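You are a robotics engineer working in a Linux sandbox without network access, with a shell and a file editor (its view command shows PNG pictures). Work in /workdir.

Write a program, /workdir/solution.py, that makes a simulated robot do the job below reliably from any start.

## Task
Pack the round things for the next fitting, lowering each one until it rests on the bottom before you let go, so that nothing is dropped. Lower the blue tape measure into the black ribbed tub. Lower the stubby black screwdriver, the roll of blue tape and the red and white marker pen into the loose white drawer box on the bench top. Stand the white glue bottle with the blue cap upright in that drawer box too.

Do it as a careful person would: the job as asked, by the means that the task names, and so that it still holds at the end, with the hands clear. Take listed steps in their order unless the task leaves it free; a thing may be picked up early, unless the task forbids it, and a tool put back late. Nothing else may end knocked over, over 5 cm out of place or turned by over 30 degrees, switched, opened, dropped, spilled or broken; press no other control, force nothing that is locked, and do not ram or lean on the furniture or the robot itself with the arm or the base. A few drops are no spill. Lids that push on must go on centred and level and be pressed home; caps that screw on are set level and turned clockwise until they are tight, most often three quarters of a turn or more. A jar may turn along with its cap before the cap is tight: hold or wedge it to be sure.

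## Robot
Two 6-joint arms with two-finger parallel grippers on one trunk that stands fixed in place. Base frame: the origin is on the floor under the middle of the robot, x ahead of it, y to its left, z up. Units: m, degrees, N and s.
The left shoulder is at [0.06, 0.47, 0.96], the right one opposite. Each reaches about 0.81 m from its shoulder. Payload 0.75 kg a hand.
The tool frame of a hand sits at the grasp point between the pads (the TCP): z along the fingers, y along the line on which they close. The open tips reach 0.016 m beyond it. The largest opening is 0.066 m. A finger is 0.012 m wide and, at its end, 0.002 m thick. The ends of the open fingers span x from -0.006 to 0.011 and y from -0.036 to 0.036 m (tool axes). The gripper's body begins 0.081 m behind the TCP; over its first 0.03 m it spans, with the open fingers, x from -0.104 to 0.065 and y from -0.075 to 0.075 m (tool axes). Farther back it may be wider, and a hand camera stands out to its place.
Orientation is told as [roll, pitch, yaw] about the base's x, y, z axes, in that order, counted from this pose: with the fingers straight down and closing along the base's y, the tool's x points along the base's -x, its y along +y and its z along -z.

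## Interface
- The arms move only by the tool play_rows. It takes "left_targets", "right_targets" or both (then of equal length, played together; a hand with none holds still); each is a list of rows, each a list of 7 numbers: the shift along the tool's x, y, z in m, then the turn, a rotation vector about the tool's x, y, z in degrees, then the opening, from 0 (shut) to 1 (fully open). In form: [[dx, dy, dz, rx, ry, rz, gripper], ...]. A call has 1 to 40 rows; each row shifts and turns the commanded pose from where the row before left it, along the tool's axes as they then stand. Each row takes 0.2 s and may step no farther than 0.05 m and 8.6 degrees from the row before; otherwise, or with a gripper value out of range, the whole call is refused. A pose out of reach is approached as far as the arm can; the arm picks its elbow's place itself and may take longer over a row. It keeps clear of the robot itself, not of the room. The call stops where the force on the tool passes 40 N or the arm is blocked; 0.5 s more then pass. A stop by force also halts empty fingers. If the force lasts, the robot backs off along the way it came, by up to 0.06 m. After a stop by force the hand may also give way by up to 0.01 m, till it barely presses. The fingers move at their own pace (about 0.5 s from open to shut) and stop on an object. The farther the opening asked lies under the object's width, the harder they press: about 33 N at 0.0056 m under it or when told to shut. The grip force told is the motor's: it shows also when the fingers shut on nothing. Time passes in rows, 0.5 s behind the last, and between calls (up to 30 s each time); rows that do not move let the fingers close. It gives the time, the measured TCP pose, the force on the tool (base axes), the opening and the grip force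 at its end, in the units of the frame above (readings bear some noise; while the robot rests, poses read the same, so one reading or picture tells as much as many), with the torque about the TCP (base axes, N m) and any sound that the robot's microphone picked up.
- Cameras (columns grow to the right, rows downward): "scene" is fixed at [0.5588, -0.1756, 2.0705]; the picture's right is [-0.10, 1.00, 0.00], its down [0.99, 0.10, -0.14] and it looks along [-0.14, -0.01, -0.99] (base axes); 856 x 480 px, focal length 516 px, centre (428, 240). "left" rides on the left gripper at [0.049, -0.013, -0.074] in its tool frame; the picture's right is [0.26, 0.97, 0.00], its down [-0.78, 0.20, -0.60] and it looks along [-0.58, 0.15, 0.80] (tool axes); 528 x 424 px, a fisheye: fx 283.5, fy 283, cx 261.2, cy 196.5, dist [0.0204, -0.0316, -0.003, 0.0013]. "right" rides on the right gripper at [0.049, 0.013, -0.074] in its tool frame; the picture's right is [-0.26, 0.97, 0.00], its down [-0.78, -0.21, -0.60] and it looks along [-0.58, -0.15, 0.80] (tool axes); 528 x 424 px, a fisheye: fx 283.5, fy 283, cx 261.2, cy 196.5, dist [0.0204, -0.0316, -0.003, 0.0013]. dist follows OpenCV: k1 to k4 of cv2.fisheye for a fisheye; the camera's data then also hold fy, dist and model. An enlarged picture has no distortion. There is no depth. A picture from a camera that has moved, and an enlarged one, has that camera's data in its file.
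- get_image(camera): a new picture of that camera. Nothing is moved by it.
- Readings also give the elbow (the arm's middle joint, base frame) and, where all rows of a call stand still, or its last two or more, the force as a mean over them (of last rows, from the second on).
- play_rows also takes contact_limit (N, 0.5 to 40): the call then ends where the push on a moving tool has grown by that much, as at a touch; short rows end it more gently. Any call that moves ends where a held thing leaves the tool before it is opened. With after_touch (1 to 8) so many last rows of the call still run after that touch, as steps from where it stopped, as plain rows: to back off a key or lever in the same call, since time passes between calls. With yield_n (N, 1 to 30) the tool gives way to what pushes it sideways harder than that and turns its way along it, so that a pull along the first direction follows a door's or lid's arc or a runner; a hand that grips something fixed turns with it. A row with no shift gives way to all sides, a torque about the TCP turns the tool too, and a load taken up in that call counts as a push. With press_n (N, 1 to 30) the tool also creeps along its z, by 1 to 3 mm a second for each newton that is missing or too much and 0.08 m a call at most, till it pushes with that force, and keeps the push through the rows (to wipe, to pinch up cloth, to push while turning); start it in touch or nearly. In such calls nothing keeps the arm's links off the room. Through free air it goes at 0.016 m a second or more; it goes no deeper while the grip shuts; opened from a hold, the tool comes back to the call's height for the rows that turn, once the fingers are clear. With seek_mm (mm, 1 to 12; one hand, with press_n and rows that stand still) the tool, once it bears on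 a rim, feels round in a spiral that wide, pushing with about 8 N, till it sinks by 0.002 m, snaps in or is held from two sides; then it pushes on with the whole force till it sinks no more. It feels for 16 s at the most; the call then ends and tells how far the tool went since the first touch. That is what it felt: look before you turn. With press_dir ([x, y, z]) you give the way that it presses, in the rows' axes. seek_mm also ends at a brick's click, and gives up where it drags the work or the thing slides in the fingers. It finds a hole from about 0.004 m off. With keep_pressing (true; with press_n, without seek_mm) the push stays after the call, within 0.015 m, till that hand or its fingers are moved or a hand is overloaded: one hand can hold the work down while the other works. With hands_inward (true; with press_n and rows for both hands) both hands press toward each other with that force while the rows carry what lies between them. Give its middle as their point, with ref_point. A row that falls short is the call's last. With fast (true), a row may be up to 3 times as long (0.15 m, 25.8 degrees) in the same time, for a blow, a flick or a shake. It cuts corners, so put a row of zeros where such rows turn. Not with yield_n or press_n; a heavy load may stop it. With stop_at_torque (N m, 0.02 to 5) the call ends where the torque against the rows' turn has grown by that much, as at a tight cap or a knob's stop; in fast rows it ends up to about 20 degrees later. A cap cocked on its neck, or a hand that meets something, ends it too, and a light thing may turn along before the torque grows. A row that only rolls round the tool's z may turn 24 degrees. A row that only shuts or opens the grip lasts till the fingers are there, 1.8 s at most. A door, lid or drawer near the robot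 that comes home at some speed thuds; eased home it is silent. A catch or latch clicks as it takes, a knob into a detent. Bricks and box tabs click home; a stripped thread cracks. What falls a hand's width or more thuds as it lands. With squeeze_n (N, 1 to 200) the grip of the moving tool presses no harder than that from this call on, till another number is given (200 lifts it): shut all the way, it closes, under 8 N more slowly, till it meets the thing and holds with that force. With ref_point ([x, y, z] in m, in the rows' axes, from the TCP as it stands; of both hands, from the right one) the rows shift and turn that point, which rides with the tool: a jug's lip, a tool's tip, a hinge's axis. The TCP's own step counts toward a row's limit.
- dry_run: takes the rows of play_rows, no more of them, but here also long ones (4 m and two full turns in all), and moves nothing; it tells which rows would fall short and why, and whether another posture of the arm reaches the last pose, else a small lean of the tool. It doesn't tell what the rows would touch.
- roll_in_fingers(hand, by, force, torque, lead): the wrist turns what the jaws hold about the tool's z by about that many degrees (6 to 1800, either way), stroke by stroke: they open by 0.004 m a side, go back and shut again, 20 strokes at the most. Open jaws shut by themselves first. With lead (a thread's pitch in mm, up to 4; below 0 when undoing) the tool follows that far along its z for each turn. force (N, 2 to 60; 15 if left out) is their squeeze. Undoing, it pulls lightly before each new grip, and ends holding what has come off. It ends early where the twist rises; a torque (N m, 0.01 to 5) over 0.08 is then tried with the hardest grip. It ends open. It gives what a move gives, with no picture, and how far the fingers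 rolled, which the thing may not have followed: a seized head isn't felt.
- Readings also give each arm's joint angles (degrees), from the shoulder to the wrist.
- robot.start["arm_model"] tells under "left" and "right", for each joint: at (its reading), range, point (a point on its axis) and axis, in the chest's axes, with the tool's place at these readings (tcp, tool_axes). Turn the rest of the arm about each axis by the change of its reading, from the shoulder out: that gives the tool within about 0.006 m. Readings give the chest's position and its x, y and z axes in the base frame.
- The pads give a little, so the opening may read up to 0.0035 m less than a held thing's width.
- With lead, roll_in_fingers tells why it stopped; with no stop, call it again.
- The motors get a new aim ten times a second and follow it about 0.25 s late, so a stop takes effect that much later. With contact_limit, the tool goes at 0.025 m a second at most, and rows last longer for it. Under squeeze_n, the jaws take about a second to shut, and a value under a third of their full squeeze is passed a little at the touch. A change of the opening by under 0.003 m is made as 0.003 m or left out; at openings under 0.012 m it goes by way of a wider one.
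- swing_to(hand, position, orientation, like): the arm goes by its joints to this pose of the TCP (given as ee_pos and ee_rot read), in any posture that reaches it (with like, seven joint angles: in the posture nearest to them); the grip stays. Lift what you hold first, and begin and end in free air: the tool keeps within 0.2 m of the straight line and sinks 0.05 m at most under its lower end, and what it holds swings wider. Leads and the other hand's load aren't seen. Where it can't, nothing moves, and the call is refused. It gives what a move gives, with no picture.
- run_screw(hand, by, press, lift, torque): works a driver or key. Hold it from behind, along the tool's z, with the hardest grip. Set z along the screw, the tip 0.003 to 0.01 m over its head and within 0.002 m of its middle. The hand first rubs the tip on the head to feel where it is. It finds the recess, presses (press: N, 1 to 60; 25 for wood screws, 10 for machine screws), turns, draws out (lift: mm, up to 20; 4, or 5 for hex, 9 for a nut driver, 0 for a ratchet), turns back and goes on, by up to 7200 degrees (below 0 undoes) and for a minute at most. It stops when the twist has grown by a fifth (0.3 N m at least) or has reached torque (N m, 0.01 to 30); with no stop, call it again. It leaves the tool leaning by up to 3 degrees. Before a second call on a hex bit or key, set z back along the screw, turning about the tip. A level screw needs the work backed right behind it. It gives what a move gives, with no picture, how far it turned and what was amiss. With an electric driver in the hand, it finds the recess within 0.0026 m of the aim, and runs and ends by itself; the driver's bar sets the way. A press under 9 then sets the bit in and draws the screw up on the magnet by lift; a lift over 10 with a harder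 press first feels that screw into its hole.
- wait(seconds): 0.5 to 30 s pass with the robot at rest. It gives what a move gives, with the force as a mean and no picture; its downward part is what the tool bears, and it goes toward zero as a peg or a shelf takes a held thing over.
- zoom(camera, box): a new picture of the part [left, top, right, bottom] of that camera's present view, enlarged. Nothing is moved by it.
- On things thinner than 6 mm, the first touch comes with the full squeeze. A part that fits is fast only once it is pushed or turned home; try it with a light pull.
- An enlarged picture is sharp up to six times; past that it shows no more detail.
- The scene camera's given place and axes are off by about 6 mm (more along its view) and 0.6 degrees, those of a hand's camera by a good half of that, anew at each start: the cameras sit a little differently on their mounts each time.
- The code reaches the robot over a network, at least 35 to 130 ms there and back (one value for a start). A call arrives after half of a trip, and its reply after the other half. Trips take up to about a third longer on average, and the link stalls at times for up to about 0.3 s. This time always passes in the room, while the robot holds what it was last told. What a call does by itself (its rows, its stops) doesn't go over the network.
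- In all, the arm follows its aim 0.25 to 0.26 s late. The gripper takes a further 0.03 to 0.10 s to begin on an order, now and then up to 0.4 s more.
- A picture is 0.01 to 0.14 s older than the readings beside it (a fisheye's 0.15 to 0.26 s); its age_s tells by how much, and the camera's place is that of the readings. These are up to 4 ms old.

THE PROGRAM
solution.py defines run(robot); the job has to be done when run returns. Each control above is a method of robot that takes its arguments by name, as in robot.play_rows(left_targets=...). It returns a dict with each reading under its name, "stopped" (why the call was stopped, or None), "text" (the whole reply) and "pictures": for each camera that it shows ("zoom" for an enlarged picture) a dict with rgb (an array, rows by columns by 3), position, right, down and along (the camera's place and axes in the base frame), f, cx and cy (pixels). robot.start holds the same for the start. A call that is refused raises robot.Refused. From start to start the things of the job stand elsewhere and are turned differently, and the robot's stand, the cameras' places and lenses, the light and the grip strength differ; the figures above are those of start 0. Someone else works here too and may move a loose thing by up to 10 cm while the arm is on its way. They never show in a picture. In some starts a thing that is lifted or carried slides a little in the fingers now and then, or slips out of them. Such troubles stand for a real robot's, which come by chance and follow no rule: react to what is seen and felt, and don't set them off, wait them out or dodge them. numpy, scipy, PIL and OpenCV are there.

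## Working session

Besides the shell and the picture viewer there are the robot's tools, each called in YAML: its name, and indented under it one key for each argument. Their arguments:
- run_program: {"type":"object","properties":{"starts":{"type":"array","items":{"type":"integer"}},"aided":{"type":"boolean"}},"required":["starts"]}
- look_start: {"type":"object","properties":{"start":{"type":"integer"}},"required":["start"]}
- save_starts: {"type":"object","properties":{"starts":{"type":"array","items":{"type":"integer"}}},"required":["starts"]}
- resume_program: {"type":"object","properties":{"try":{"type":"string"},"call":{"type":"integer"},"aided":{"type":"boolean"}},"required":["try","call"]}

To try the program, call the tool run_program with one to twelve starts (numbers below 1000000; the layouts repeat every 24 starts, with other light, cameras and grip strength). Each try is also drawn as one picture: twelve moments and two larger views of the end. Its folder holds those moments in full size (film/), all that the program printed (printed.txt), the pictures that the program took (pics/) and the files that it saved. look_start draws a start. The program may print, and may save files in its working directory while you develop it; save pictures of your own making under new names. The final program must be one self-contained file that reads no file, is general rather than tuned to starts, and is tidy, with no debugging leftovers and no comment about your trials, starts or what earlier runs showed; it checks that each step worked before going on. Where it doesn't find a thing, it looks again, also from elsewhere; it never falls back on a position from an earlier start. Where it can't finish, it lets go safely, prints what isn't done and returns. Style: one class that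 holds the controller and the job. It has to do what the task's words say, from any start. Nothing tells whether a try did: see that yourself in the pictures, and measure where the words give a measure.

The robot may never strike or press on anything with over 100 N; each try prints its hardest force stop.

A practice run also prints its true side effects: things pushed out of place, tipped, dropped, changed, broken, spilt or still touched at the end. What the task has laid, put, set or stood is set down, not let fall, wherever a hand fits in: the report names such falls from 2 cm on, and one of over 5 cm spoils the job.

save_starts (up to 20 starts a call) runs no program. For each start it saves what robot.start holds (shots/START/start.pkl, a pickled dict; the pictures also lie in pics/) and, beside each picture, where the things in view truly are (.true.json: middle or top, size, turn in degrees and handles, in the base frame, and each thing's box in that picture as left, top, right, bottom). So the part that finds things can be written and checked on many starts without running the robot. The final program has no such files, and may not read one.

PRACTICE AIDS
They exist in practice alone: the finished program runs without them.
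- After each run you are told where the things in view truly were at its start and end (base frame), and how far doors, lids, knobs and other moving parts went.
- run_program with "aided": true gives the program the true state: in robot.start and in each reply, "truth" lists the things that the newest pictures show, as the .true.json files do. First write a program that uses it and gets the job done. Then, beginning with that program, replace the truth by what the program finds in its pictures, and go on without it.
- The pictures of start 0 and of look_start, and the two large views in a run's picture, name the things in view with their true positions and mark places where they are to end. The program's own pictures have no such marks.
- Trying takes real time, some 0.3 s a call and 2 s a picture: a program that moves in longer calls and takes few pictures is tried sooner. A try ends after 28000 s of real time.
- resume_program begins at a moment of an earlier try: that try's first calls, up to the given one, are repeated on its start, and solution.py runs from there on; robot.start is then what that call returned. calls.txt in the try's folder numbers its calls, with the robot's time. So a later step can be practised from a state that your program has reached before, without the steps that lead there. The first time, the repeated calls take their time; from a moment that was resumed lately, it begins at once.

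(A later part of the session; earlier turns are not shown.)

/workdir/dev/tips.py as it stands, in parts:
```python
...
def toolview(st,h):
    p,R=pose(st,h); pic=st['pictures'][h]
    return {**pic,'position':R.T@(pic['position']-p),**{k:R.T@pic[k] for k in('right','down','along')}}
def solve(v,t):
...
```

```bash
cd /workdir/dev; cat > p1_head.py <<'EOF'
"""Packs a tape measure into a tub, and a screwdriver, a roll of tape, a marker and a glue bottle into a drawer box.

The overhead camera measures where everything lies, and its picture of the bench top is the frame of reference.
Each arm is calibrated against that picture by matching the wood grain that its hand camera sees. Every thing is then
moved by a grasp and a resting place that are checked for reach and clearance, and is lowered until it is felt to rest.

Lengths are in metres and angles in radians. A pose is a 4 x 4 matrix; most helpers also take stacks of poses.
"""
import itertools
from types import SimpleNamespace as Record

import cv2
import numpy as np
from scipy.optimize import least_squares
from scipy.spatial.transform import Rotation

DEG = np.pi / 180


# ---------------------------------------------------------------------------------------------------------- geometry

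def turn(axis, angle):
    """Pose that turns about the x (0), y (1) or z (2) axis."""
    angle = np.asarray(angle, float)
    pose = np.broadcast_to(np.eye(4), angle.shape + (4, 4)).copy()
    i, j = (axis + 1) % 3, (axis + 2) % 3
    pose[..., i, i] = pose[..., j, j] = np.cos(angle)
    pose[..., j, i], pose[..., i, j] = np.sin(angle), -np.sin(angle)
    return pose


def shift(x=0.0, y=0.0, z=0.0):
    """Pose that shifts without turning."""
    offset = np.stack(np.broadcast_arrays(x, y, z), -1)
    pose = np.broadcast_to(np.eye(4), offset.shape[:-1] + (4, 4)).copy()
    pose[..., :3, 3] = offset
    return pose


def pose_from(position, rotation):
    pose = shift(*np.moveaxis(np.asarray(position, float), -1, 0))
    pose[..., :3, :3] = rotation
    return pose


def pointing_down(yaw=0.0, lean=0.0, roll=0.0):
    """Tool orientation: fingers down, then rolled sideways, leant forward and turned about the vertical."""
    return turn(2, yaw) @ turn(1, -np.asarray(lean)) @ turn(0, roll) @ turn(1, np.pi)


def carry(pose, points):
    """The points, given in a pose's own frame, in the frame outside it."""
    return points @ np.swapaxes(pose[..., :3, :3], -1, -2) + pose[..., None, :3, 3]


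def heading(pose):
    return np.arctan2(pose[..., 1, 0], pose[..., 0, 0])


def wrap(angle):
    return (angle + np.pi) % (2 * np.pi) - np.pi


def lattice(*axes):
    """All combinations of the given coordinates, one a row."""
    return np.stack(np.meshgrid(*axes, indexing="ij"), -1).reshape(-1, len(axes))


def lathe(axis, *profile):
    """Points on a body of revolution about the x (0) or z (2) axis, from pairs of (place on the axis, radius)."""
    angle = np.arange(16) * np.pi / 8
    rings = [np.stack([np.full(16, at), r * np.cos(angle), r * np.sin(angle)], 1) for at, r in profile]
    return np.roll(np.vstack(rings), axis, 1)


def climb(score, start, steps, rounds=4):
    """Pattern search for the parameters with the highest score; the steps are halved in each round."""
    best, top = np.array(start, float), score(start)
    for halving in range(rounds):
        moves = np.vstack([np.diag(steps), -np.diag(steps)]) / 2 ** halving
        improved = True
        while improved:
            improved = False
            for move in moves:
                value = score(best + move)
                if value > top:
                    best, top, improved = best + move, value, True
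    return best, top


# ------------------------------------------------------------------------------------------------------------- robot

SIDE = {"left": 1, "right": -1}
FULL_OPENING = 0.066
FINGER_X = 0.0022                                       # the fingers' middle line in the tool frame
TIP_CORNERS = np.array([[0.0076, -0.034, 0.016], [0.0076, 0.034, 0.016]])      # as a hand camera sees them, open
PLATFORM_FRONT, PLATFORM_TOP = 0.185, 0.84
# Working ranges of azimuth, shoulder, elbow, forearm roll, wrist pitch and wrist roll. The elbow stays bent, since
# joint friction reads as a large force on a stretched arm, and the wrist stays away from its singularity.
JOINT_LOW = np.array([-120, -45, 42, -100, 22, -160]) * DEG
JOINT_HIGH = np.array([120, 66, 150, 100, 120, 160]) * DEG


def forward(arm, joints):
    """Tool pose for the joint angles."""
    q = np.moveaxis(np.asarray(joints), -1, 0)
    upper, fore, hand = (shift(z=length) for length in arm.links)
    return (shift(*arm.shoulder) @ turn(2, q[0]) @ turn(1, q[1]) @ upper @ turn(1, q[2]) @ fore
            @ turn(2, q[3]) @ turn(1, q[4]) @ turn(2, q[5]) @ hand)


def wrist_offset(arm, tool):
    return tool[..., :3, 3] - arm.links[2] * tool[..., :3, 2] - arm.shoulder


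def inverse(arm, tool):
    """Joint angles for a tool pose, elbow up. A pose out of reach gives a straight elbow."""
    upper, fore, _ = arm.links
    x, y, z = np.moveaxis(wrist_offset(arm, tool), -1, 0)
    azimuth = np.arctan2(y, x)
    elbow = np.arccos(np.clip((x * x + y * y + z * z - upper ** 2 - fore ** 2) / (2 * upper * fore), -1, 1))
    shoulder = np.arctan2(np.hypot(x, y), z) - np.arctan2(fore * np.sin(elbow), upper + fore * np.cos(elbow))
    w = turn(1, -shoulder - elbow) @ turn(2, -azimuth) @ tool
    return np.stack([azimuth, shoulder, elbow, np.arctan2(w[..., 1, 2], w[..., 0, 2]),
                     np.arccos(np.clip(w[..., 2, 2], -1, 1)), np.arctan2(w[..., 2, 1], -w[..., 2, 0])], -1)


def lean_into_reach(arm, tools):
    """The poses, each leant outward about its TCP by as much as it takes to keep the elbow bent."""
    tools = tools.copy()
    outward = tools[:, :3, 3] - arm.shoulder
    azimuth = np.arctan2(outward[:, 1], outward[:, 0])
    nudge = (turn(2, azimuth) @ turn(1, -0.5 * DEG) @ turn(2, -azimuth))[:, :3, :3]
    for _ in range(60):
        stretched = inverse(arm, tools)[:, 2] < JOINT_LOW[2]
        if not stretched.any():
            break
        tools[stretched, :3, :3] = nudge[stretched] @ tools[stretched, :3, :3]
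    return tools


def sweep(arm, start, end):
    """Closely spaced tool poses from start to end, going round the shoulder and never unwinding the wrist."""
    def polar(tool):
        x, y, z = tool[:3, 3] - arm.shoulder
        roll, pitch, yaw = Rotation.from_matrix((tool @ turn(1, np.pi))[:3, :3]).as_euler("xyz")
        return np.array([np.hypot(x, y), np.arctan2(y, x), z, wrap(yaw - np.arctan2(y, x)), -pitch, roll])

    a, b = polar(start), polar(end)
    count = int(np.linalg.norm((b - a) * [1, 0.6, 1, 0.12, 0.2, 0.2]) / 0.008) + 2
    radius, azimuth, z, yaw, lean, roll = np.linspace(a, b, count).T
    places = shift(*arm.shoulder) @ shift(radius * np.cos(azimuth), radius * np.sin(azimuth), z)
    return lean_into_reach(arm, places @ pointing_down(azimuth + yaw, lean, roll))


def finger_points(opening):
    """Points on the outline of both wedge-shaped fingers, in the tool frame."""
    depth, across, outer = lattice(np.linspace(0, 0.09, 10), [-1, 0, 1], [0, 1]).T
    half_width = np.interp(depth, [0, 0.071, 0.09], [0.006, 0.029, 0.022])
    flank = opening / 2 + np.where(outer, np.interp(depth, [0, 0.066], [0.003, 0.029]), 0.001 + 0.07 * depth)
    return np.stack([np.stack([FINGER_X + across * half_width, side * flank, 0.016 - depth], 1) for side in (-1, 1)])


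HAND_POINTS = np.vstack([
    lattice([-0.02, FINGER_X, 0.024], np.linspace(-0.077, 0.077, 13), [-0.075]),            # finger rail
    lattice([-0.033, 0.037], np.linspace(-0.077, 0.077, 9), [-0.1]),
    lattice([0.035, 0.05, 0.066], [-0.024, -0.008, 0.008, 0.024], [-0.073, -0.092]),        # hand camera
    lattice([-0.107, -0.085, -0.06], [-0.025, 0, 0.025], [-0.096, -0.13]),                  # bracket
    lattice([-0.033, 0, 0.033], [-0.033, 0.033], np.linspace(-0.115, -0.235, 7)),           # wrist
])


# ------------------------------------------------------------------------------------------------------------ things

BENCH = 0.82
BOX_HALF, BOX_WALL, BOX_HEIGHT, BOX_FLOOR = np.array([0.249, 0.1725]), 0.015, 0.1, 0.011
TUB_RADIUS, TUB_FLOOR = 0.067, 0.007
JOB = {"tape measure": "tub", "screwdriver": "box", "tape roll": "box", "marker": "box", "glue bottle": "box"}

UNSEEN, WOOD, WHITE, DARK, BLUE, RED = range(6)
# How well a pixel of each label above agrees with a part of a thing.
PAINT = {"black": (0, -1, -1, 1, 0.5, -1), "black or blue": (0, -1, -1, 1, 1, -1), "blue": (0, -1, -1, 0, 1, -1),
         "red": (0, -1, -1, -0.3, -1, 1), "white": (0, -1, 1, -0.3, 0.5, 0), "steel": (0, -0.5, 1, 1, 1, 0),
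         "hole": (0, 0, 0, 0, -1, 0)}


def tape_case():
    angle = np.arange(24) * np.pi / 12
    outline = np.stack([np.cos(angle), np.sin(angle)], 1)
    x, z = (np.sign(outline) * np.abs(outline) ** 0.7 * [0.036, 0.032]).T
    return np.vstack([np.stack([x, np.full(24, y), z], 1) for y in (-0.0145, 0.0145)])


# parts: convex pieces, in the order in which they cover each other from above.
# rests: the ways in which the thing can lie, the one that it is to end in first.
# key: the labels, the place and the inner, outer and surrounding radius of the patch by which it is first spotted.
# yaws: the headings that are tried when it is spotted. width, squeeze: what the fingers close on, and how hard.
SHAPES = {
    "tub": Record(
        parts=[("black", lathe(2, (0, 0.052), (0.071, 0.066)))], rests=[shift()], round=True,
        key=((DARK, BLUE), (0, 0, 0.06), 0.025, 0.06, 0.08), yaws=1),
    "tape measure": Record(
        parts=[("black or blue", tape_case())], rests=[shift(z=0.032), shift(z=0.016) @ turn(0, 90 * DEG)],
        round=False, key=((DARK, BLUE), (0, 0, 0.015), 0, 0.02, 0.05), yaws=24, width=0.032, squeeze=30),
    "screwdriver": Record(
        parts=[("steel", lathe(0, (0, 0.003), (0.0475, 0.003))),
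               ("black", lathe(0, (-0.0475, 0.011), (-0.042, 0.017), (-0.028, 0.018), (0.003, 0.013)))],
        rests=[shift(z=0.0165)], round=False,
        key=((DARK,), (-0.023, 0, 0), 0, 0.016, 0.032), yaws=24, width=0.035, squeeze=30),
    "tape roll": Record(
        parts=[("blue", lathe(2, (0, 0.055), (0.024, 0.055))), ("hole", lathe(2, (0.024, 0.041)))],
        rests=[shift()], round=True, key=((BLUE,), (0, 0, 0.02), 0.043, 0.054, 0.065), yaws=1, width=0.017, squeeze=25),
    "marker": Record(
        parts=[("white", lathe(0, (-0.058, 0.008), (0.018, 0.008))),
               ("red", lathe(0, (0.021, 0.0092), (0.0675, 0.0085))), ("red", lathe(0, (-0.0675, 0.008), (-0.058, 0.008)))],
        rests=[shift(z=0.009)], round=False, key=((RED,), (0.044, 0, 0), 0, 0.009, 0.026), yaws=24, width=0.017,
        squeeze=30),
    "glue bottle": Record(
        parts=[("white", lathe(2, (0, 0.026), (0.005, 0.028), (0.11, 0.028), (0.127, 0.015))),
               ("blue", lathe(2, (0.127, 0.014), (0.142, 0.014))), ("blue", lathe(2, (0.142, 0.0095), (0.17, 0.0085)))],
        rests=[shift(), shift(x=-0.085, z=0.028) @ turn(1, 90 * DEG)], round=True,
        key=((BLUE,), (0, 0, 0.142), 0, 0.011, 0.035), yaws=24, width=0.028, squeeze=20),
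}


def outline_points(name):
    """Points on a thing's surface, close enough together for judging clearances."""
    pieces = []
    for _, points in SHAPES[name].parts:
        first, second = np.array_split(points, 2)
        pieces += [points[::2]] + [(first + (second - first) * share)[::4] for share in (0.25, 0.5, 0.75)]
    return np.vstack(pieces)


def solid(pose, half, top, radius=0.0, wall=np.inf):
    """An obstacle: an upright prism on a rounded rectangle, hollow if it has a wall thickness."""
    return Record(centre=pose[:2, 3], axes=pose[:2, :2], half=np.asarray(half), top=top, radius=radius, wall=wall)


def distance_to(obstacle, points):
    """Signed distance of the points from an obstacle, which is a solid or a map of distances from clutter."""
    if hasattr(obstacle, "map"):
        cell = np.clip(((points[..., :2] - MAP_CORNER) / obstacle.step).astype(int), 0, np.array(obstacle.map.shape) - 1)
        aside = obstacle.map[cell[..., 0], cell[..., 1]]
    else:
        beyond = np.abs((points[..., :2] - obstacle.centre) @ obstacle.axes) - obstacle.half + obstacle.radius
        aside = np.linalg.norm(np.maximum(beyond, 0), axis=-1) + np.minimum(beyond.max(-1), 0) - obstacle.radius
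        aside = np.maximum(aside, -aside - obstacle.wall)
    above = points[..., 2] - obstacle.top
    return np.hypot(np.maximum(aside, 0), np.maximum(above, 0)) + np.minimum(np.maximum(aside, above), 0)


def clearance(obstacles, points):
    """The least distance of each set of points from any of the obstacles."""
    return np.min([distance_to(obstacle, points).min(-1) for obstacle in obstacles], 0)


def crowding(gap, least, ample):
    """Cost of a gap: none if it is ample, 1 at its least, and out of the question below that."""
    return np.where(gap < least, np.inf, (np.maximum(ample - gap, 0) / (ample - least)) ** 2)


# ---------------------------------------------------------------------------------------------------------- pictures

MAP_CORNER, MAP_SIZE = np.array([0.1, -0.8]), np.array([0.85, 1.5])             # the part of the bench that is mapped
WOOD_COLOUR = np.array([190.0, 140.0, 95.0])            # pictures are balanced so that the bench top has this colour


def view_of(picture):
    """A picture with its camera: lens data, and a pose whose x, y and z are right, down and along."""
    axes = Rotation.from_matrix(np.stack([picture[key] for key in ("right", "down", "along")], 1)).as_matrix()
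    return Record(rgb=picture["rgb"], pose=pose_from(picture["position"], axes), dist=picture.get("dist"),
                  focal=np.array([picture["f"], picture.get("fy", picture["f"])]),
                  centre=np.array([picture["cx"], picture["cy"]]), gain=np.ones(3), hidden=[])


def project(view, points):
    """Pixel coordinates of the points; whole numbers are the middles of pixels."""
    local = (points - view.pose[:3, 3]) @ view.pose[:3, :3]
    if view.dist is None:
        scale = 1 / np.maximum(local[..., 2:], 1e-3)
    else:
        radius = np.linalg.norm(local[..., :2], axis=-1, keepdims=True) + 1e-9
        angle = np.arctan2(radius, local[..., 2:])
        scale = angle * np.polyval([*view.dist[::-1], 1], np.minimum(angle, 1.5) ** 2) / radius
    return local[..., :2] * scale * view.focal + view.centre - 0.5


def sample(view, points):
    """The balanced colours that the view shows at a grid of points; black where it doesn't reach."""
    pixels = project(view, points).astype(np.float32)
    colours = cv2.remap(view.rgb, pixels[..., 0], pixels[..., 1], cv2.INTER_LINEAR, borderMode=cv2.BORDER_REPLICATE)
    inside = ((pixels >= 0) & (pixels <= np.array(view.rgb.shape[1::-1]) - 1)).all(-1)
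    return ((colours + 1.0) * view.gain * inside[..., None]).astype(np.float32)


def map_points(step, height=BENCH):
    x, y = (corner + step * np.arange(round(size / step)) for corner, size in zip(MAP_CORNER, MAP_SIZE))
    return lattice(x, y, [height]).reshape(len(x), len(y), 3)


def balance(colours):
    """The gain that gives the wood among these pixels its standard colour."""
    colours = colours.reshape(-1, 3).astype(float)
    red, green, blue = colours.T
    warm = colours[(red > 70) & (green > 0.6 * red) & (green < 0.92 * red) & (blue < green)]
    if len(warm) < 100:
        raise RuntimeError("the bench top can't be seen")
    coolness = warm[:, 2] / warm[:, 0]
    return WOOD_COLOUR / np.median(warm[np.abs(coolness - np.percentile(coolness, 20)) < 0.05], 0)


def label(colours):
    red, green, blue = np.moveaxis(cv2.GaussianBlur(colours, (0, 0), 0.7), -1, 0)
    return np.select([colours[..., 0] == 0, (blue > 1.35 * red) & (blue > red + 22), (green < 0.58 * red) & (red > 80),
                      (blue < np.interp(red, [60, 130], [0.5, 0.66]) * red) & (red > 50), green < 92],
                     [UNSEEN, BLUE, RED, WOOD, DARK], WHITE).astype(np.uint8)


def grain(colours):
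    """The fine pattern of the wood at even contrast, zero off the wood, and where the wood is."""
    def blur(image, sigma):
        return cv2.GaussianBlur(image, (0, 0), sigma)

    wood = cv2.erode((label(blur(colours, 1.5) * (colours > 0)) == WOOD).astype(np.uint8), np.ones((7, 7), np.uint8))
    wood = wood.astype(np.float32)
    light = np.log(colours[..., 1] + 0.5 * colours[..., 2] + 8) * wood
    detail = (blur(light, 1.3) / (blur(wood, 1.3) + 1e-4) - blur(light, 5) / (blur(wood, 5) + 1e-4)) * wood
    contrast = np.sqrt(blur(detail ** 2, 12) / (blur(wood, 12) + 1e-3)) + 0.004
    return np.tanh(detail / contrast / 2), wood


def fill(canvas, pixels, value):
    hull = cv2.convexHull(np.round(np.clip(pixels, -2000, 2000) * 16).astype(np.int32))
    cv2.fillConvexPoly(canvas, hull, value, shift=4)


def render(view, shape, pose):
    """Picture of a thing in which each pixel has the number of the part that it shows, counted from 1."""
    canvas = np.zeros(view.labels.shape, np.uint8)
    for number, (_, points) in enumerate(shape.parts, 1):
        fill(canvas, project(view, carry(pose, points)), number)
    return canvas


def tally(view, shape, canvas):
    """Counts of pixels by part (rows) and label (columns), and how well each such pixel agrees."""
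    agreement = np.array([PAINT[paint] for paint, _ in shape.parts])
    counts = np.bincount((canvas * 6 + view.labels)[canvas > 0], minlength=agreement.size + 6)
    return counts[6:].reshape(-1, 6), agreement
EOF
cat > p2_vision.py <<'EOF'


# --------------------------------------------------------------------------------------------------- controller and job

class Packer:
    """Does the job. A step that doesn't work out raises RuntimeError, and the job then starts from a new survey."""

    def __init__(self, robot):
        self.robot = robot
        self.reading = robot.start
        self.arms = {hand: self.new_arm(hand) for hand in SIDE}
        self.things = {}            # what the last survey found: name -> pose, way of resting, height of its support
        self.scene = self.bench_grain = self.bench_outline = self.clutter = None

    def new_arm(self, hand):
        """An arm as its motors tell it ("read"), as it truly is ("true"), and the state of its control."""
        model, start = self.robot.start["arm_model"][hand], self.robot.start
        places = np.array([model["point"][1], model["point"][3], model["point"][5], model["tcp"]])
        read = Record(shoulder=places[0] + start["chest position"], links=np.linalg.norm(np.diff(places, axis=0), axis=1))
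        tool = self.read_tool(hand)
        return Record(hand=hand, read=read, true=read, offsets=np.zeros(6), errors=np.zeros(16),
                      mount=np.linalg.inv(tool) @ view_of(start["pictures"][hand]).pose, mount_error=np.eye(4),
                      gain=None, sightings=[], tip_pixels=None, command=tool, lag=np.zeros((2, 6)),
                      opening=FULL_OPENING, held=None)

    # ---- seeing

    def photograph_scene(self):
        """The overhead view at twice its resolution, put together from four enlarged quarters."""
        height, width = self.robot.start["pictures"]["scene"]["rgb"].shape[:2]
        quarters = [[view_of(self.robot.zoom(camera="scene", box=[x, y, x + width // 2, y + height // 2])
                             ["pictures"]["zoom"]) for x in (0, width // 2)] for y in (0, height // 2)]
        view = quarters[0][0]
        view.rgb = np.vstack([np.hstack([quarter.rgb for quarter in row]) for row in quarters])
        view.gain = balance(sample(view, map_points(0.005)[20:120]))
        return view

    def photograph_from(self, arm):
        """The hand camera's view, from where that camera is believed to be, with what the hand hides."""
        view = view_of(self.robot.get_image(camera=arm.hand)["pictures"][arm.hand])
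        view.joints = inverse(arm.read, view.pose @ np.linalg.inv(arm.mount))
        view.pose = self.camera_pose(arm, view.joints)
        view.gain = balance(view.rgb) if arm.gain is None else arm.gain
        tool = forward(arm.true, view.joints + arm.offsets)
        view.hidden = list(carry(tool, finger_points(self.reading[f"{arm.hand}_width"])[:, :48]))
        if arm.held:
            view.hidden += [carry(tool @ arm.held.pose, points) for _, points in SHAPES[arm.held.name].parts]
        return view

    @staticmethod
    def camera_pose(arm, joints):
        return forward(arm.true, joints + arm.offsets) @ arm.mount_error @ arm.mount

    def close_up(self, view, centre, radius):
        """Labels of an undistorted view of the surroundings of a point, at a millimetre a pixel."""
        eye, size = view.pose[:3, 3], int(radius * 1000)
        aim = Rotation.align_vectors([centre - eye], [[0, 0, 1]])[0].as_matrix()
        focal = np.linalg.norm(centre - eye) * 1000
        near = Record(pose=pose_from(eye, aim), dist=None, focal=focal, centre=size + 0.5)
        down, right = (np.mgrid[:2 * size, :2 * size] - size) / focal
        rays = np.stack([right, down, np.ones_like(down)], -1) @ aim.T
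        near.labels = label(sample(view, eye + rays))
        hidden = np.zeros_like(near.labels)
        for points in view.hidden:
            fill(hidden, project(near, points), 1)
        near.labels[cv2.dilate(hidden, np.ones((13, 13), np.uint8)) > 0] = UNSEEN
        off_bench = self.bench_margin(eye + rays * (BENCH - eye[2]) / np.minimum(rays[..., 2:], -1e-3)) < 0.002
        near.labels[off_bench & (near.labels < BLUE)] = UNSEEN
        return near

    def bench_margin(self, points):
        """How far inside the bench top's edges the points lie."""
        return -distance_to(self.bench_outline, np.concatenate([points[..., :2], points[..., 2:] * 0 - 9], -1))

    def survey(self):
        """Finds the bench, the box and the things in a new overhead picture."""
        self.scene = self.photograph_scene()
        labels = label(sample(self.scene, map_points(0.002)))
        if self.bench_outline is None:
            self.bench_outline = self.find_bench(labels)
            self.bench_grain = grain(sample(self.scene, map_points(0.001)))[0]
        self.things = {}
        self.find_things(self.scene)
        self.clutter = self.find_clutter(labels)

    @staticmethod
    def find_bench(labels):
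        """The bench top, from its front and left edges; to the right and to the back it goes beyond reach."""
        wood = cv2.morphologyEx((labels == WOOD).astype(np.uint8), cv2.MORPH_OPEN, np.ones((5, 5), np.uint8))
        _, regions, sizes, _ = cv2.connectedComponentsWithStats(wood)
        wood = np.isin(regions, 1 + np.flatnonzero(sizes[1:, cv2.CC_STAT_AREA] > 2000))
        points = map_points(0.002)[wood]
        if len(points) < 10000:
            raise RuntimeError("the bench top can't be seen")
        edges = []
        for yaw in np.arange(-5, 5.1, 0.25) * DEG:
            x, y, _ = carry(turn(2, -yaw), points).T
            front, left = np.percentile(x, 0.2), np.percentile(y, 99.8)
            edges.append(((x < front + 0.006).sum() + (y > left - 0.006).sum(), yaw, front, left))
        _, yaw, front, left = max(edges)
        return solid(turn(2, yaw) @ shift(front + 1, left - 1), (1, 1), BENCH)

    def find_things(self, view):
        """Adds to the known things those that are still missing and show in the view."""
        if "box" not in self.things:
            self.find_box(view)
        if "box" not in self.things:
            return
        points = map_points(0.002)
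        labels = label(sample(view, points))
        labels[(self.bench_margin(points) < 0) & (labels < BLUE)] = UNSEEN
        for name in SHAPES:
            if name not in self.things and not any(arm.held and arm.held.name == name for arm in self.arms.values()):
                found = [thing for spot in self.spot(name, points, labels) for thing in self.fit(name, view, spot)]
                best = max(found, key=lambda thing: thing.quality, default=None)
                if best and best.quality > 0.6:
                    self.things[name] = best

    def find_box(self, view):
        """Finds the box by its rim, which is wood-coloured all round a white inside."""
        step, rim = 0.002, BENCH + BOX_HEIGHT
        colours = sample(view, map_points(step, rim))
        coolness = colours[..., 2] / (colours[..., 0] + 1)
        warmth = np.where(colours[..., 1] > 60, np.clip((0.76 - coolness) / 0.16, 0, 1), 0.5).astype(np.float32)
        along, depth = lattice(np.linspace(-0.95, 0.95, 40), [0.003, 0.007, 0.011]).T
        inner = BOX_HALF - BOX_WALL
        bands = np.array([np.vstack([np.roll(np.stack([side * (inner[k] + out * depth), along * inner[1 - k]], 1), k, 1)
                                     for k in (0, 1) for side in (-1, 1)]) for out in (1, -1)])

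        def contrast(place):
            cells = ((bands @ turn(2, place[2])[:2, :2].T + place[:2] - MAP_CORNER) / step).astype(np.float32)
            on_rim, inside = cv2.remap(warmth, cells[..., 1], cells[..., 0], cv2.INTER_LINEAR, borderValue=0.5)
            return np.mean(on_rim - inside)

        coarse, guesses = cv2.resize(warmth - 0.5, None, fx=0.5, fy=0.5, interpolation=cv2.INTER_AREA), []
        for yaw in np.arange(0, 180, 2) * DEG:
            kernel = np.zeros((161, 161), np.float32)
            cells = np.round(bands @ turn(2, yaw)[:2, :2].T / (2 * step)).astype(int) + 80
            kernel[cells[..., 0], cells[..., 1]] = [[1], [-1]]
            _, top, _, (column, row) = cv2.minMaxLoc(cv2.filter2D(coarse, -1, kernel, borderType=cv2.BORDER_CONSTANT))
            guesses.append((top, *(MAP_CORNER + 2 * step * np.array([row, column])), yaw))
        (x, y, yaw), quality = climb(contrast, np.array(max(guesses)[1:]), [0.004, 0.004, DEG])
        if quality > 0.2:
            self.things["box"] = Record(pose=shift(x, y, BENCH) @ turn(2, wrap(2 * yaw + np.pi) / 2 - np.pi / 2),
                                        quality=quality)

    @staticmethod
    def spot(name, points, labels):
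        """A few places on the bench top in line with a patch of the thing's key colour and size."""
        colours, _, inner, outer, around = SHAPES[name].key
        radius = np.hypot(*np.mgrid[-48:49, -48:49]) * 0.002
        patch, ring = (radius >= inner) & (radius <= outer), (radius > around) & (radius < around + 0.012)
        kernel = patch / patch.sum() - 0.7 * ring / ring.sum()
        response = cv2.filter2D(np.isin(labels, colours).astype(np.float32), -1, kernel.astype(np.float32))
        response[points[..., 0] > 0.85] = 0
        spots = []
        while len(spots) < 6 and response.max() > 0.35:
            column, row = cv2.minMaxLoc(response)[3]
            spots.append(points[row, column])
            cv2.circle(response, (column, row), 22, 0, -1)
        return spots

    def fit(self, name, view, spot):
        """For each way of resting, the pose of the thing near the spot whose outline best matches the view."""
        shape, eye = SHAPES[name], view.pose[:3, 3]
        for way, rest in enumerate(shape.rests):
            key = carry(rest, np.array([shape.key[1]]))[0]
            place = spot + (eye - spot) * key[2] / (eye[2] - BENCH)
            support = self.support_at(place)
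            place = spot + (eye - spot) * (support + key[2] - BENCH) / (eye[2] - BENCH)
            near = self.close_up(view, place, 0.17 if name == "glue bottle" else 0.125)

            def pose_at(p):
                return shift(p[0], p[1], support) @ turn(2, p[2]) @ shift(-key[0], -key[1]) @ rest

            def agreement(p):
                return np.sum(np.multiply(*tally(near, shape, render(near, shape, pose_at(p)))))

            yaws = np.arange(1 if shape.round and way == 0 else 24) * 15 * DEG
            guess = max((np.array([place[0], place[1], yaw]) for yaw in yaws), key=agreement)
            best, _ = climb(agreement, guess, [0.004, 0.004, 6 * DEG if len(yaws) > 1 else 0])
            yield Record(pose=pose_at(best), way=way, support=support, quality=self.judge(name, near, pose_at(best)))

    @staticmethod
    def judge(name, near, pose):
        """How well the thing at that pose explains the view, up to 1: it must be filled in and must stand free."""
        shape = SHAPES[name]
        canvas = render(near, shape, pose)
        counts, agreement = tally(near, shape, canvas)
        coloured = agreement.max(1) > 0
        seen = counts[:, WOOD:].sum(1) + 0.25 * counts[:, UNSEEN] + 1
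        filled = (counts * np.maximum(agreement, 0)).sum(1)[coloured] / seen[coloured]
        weights = np.sqrt(seen[coloured])
        margin = cv2.distanceTransform((canvas == 0).astype(np.uint8), cv2.DIST_L2, 3)
        spill = np.mean(near.labels[(margin > 2) & (margin < 7)] >= DARK)
        blue = counts[:, BLUE].sum() / seen.sum()
        mistaken = {"tape measure": blue < 0.02, "screwdriver": blue > 0.04}.get(name, False)
        return filled @ weights / weights.sum() - spill - 0.4 * mistaken

    def support_at(self, place):
        """Height of what a thing at that place rests on."""
        return BENCH + (BOX_FLOOR if self.depth_in_box(place[None])[0] > 0 else 0)

    def depth_in_box(self, points):
        """How far inside the box's walls the points lie, seen from above."""
        local = carry(np.linalg.inv(self.things["box"].pose), points)
        return (BOX_HALF - BOX_WALL - np.abs(local[..., :2])).min(-1)

    def find_clutter(self, labels):
        """An obstacle for all that lies on the bench and is none of the known things."""
        points, known = map_points(0.002), np.zeros_like(labels)
        eye = self.scene.pose[:3, 3]
        box = lattice([-1, 1], [-1, 1], [0, 1]) * [BOX_HALF[0] + 0.013, BOX_HALF[1], BOX_HEIGHT]
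        for name, thing in self.things.items():
            outline = carry(thing.pose, box if name == "box" else outline_points(name))
            shadow = eye + (outline - eye) * (BENCH - eye[2]) / (outline[:, 2:] - eye[2])
            fill(known, (shadow[:, 1::-1] - MAP_CORNER[::-1]) / 0.002, 1)
        other = (labels > WOOD) & (cv2.dilate(known, np.ones((11, 11), np.uint8)) == 0) & (self.bench_margin(points) > 0.01)
        other = cv2.morphologyEx(other.astype(np.uint8), cv2.MORPH_OPEN, np.ones((5, 5), np.uint8))
        distances = cv2.distanceTransform(1 - other, cv2.DIST_L2, 5) - cv2.distanceTransform(other, cv2.DIST_L2, 5)
        return Record(map=np.minimum(distances, 500) * 0.002, step=0.002, top=BENCH + 0.04)
EOF
cat > tv.py <<'EOF'
import sys,pickle,json,time
src=open('p1_head.py').read()+open('p2_vision.py').read()
exec(src)
NM={'tape measure':'tape measure','tub':'ribbed tub','screwdriver':'stubby screwdriver','box':'drawer box','tape roll':'masking tape','marker':'marker pen','glue bottle':'glue bottle'}
PAL=np.array([[255,0,255],[200,150,90],[255,255,255],[0,0,0],[0,0,255],[255,0,0]],np.uint8)
ims=[]
for i in map(int,sys.argv[1:]):
    st=pickle.load(open(f'/workdir/shots/{i}/start.pkl','rb'))
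    T={t['name']:t for c in('left','right','scene') for t in json.load(open(f'/workdir/shots/{i}/pics/000_{c}.true.json'))['things']}
    P=Packer(Record(start=st))
    def ph():
        v=view_of(st['pictures']['scene']); v.gain=balance(sample(v,map_points(0.005)[20:120])); return v
    P.photograph_scene=ph; t=time.time(); P.survey(); t=time.time()-t
    s=f'{i:2d} {t:.1f}s '
    e0=P.things['box'].pose[:2,3]-T['drawer box']['centre'][:2]
    for n in NM:
        if n not in P.things: s+=f'| {n[:6]} ---- '; continue
        th=P.things[n]; e=(th.pose[:2,3]-T[NM[n]]['centre'][:2]-(e0 if n!='box' else 0))*1e3
        dy=(heading(th.pose)/DEG-T[NM[n]]['yaw']+90)%180-90
        s+=f"| {e[0]:3.0f},{e[1]:3.0f}"+(f",{dy:3.0f}" if n in('box','marker','screwdriver','tape measure') else '')+f" q{th.quality:.2f}{'L' if getattr(th,'way',0) else ''} "
    print(s)
    L=PAL[label(sample(P.scene,map_points(0.002)))]; L[(P.clutter.map<=0)]//=2; L[abs(P.bench_margin(map_points(0.002)))<0.0015]=(0,255,0)
    ims.append(L[:330])
ims+=[ims[0]*0]*(len(ims)%2)
cv2.imwrite('/workdir/viz/l.png',np.vstack([np.hstack(ims[k:k+2]) for k in range(0,min(8,len(ims)),2)])[...,::-1])
EOF
python3 tv.py 0 1 9 10 18 20 23 3 5 7 11 12
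```

```text
Traceback (most recent call last):
  File "/workdir/dev/tv.py", line 10, in <module>
    P=Packer(Record(start=st))
  File "<string>", line 361, in __init__
  File "<string>", line 370, in new_arm
AttributeError: 'Packer' object has no attribute 'read_tool'
```

View /workdir/viz/l.png

```text
The path /workdir/viz/l.png does not exist. Please provide a valid path.
```

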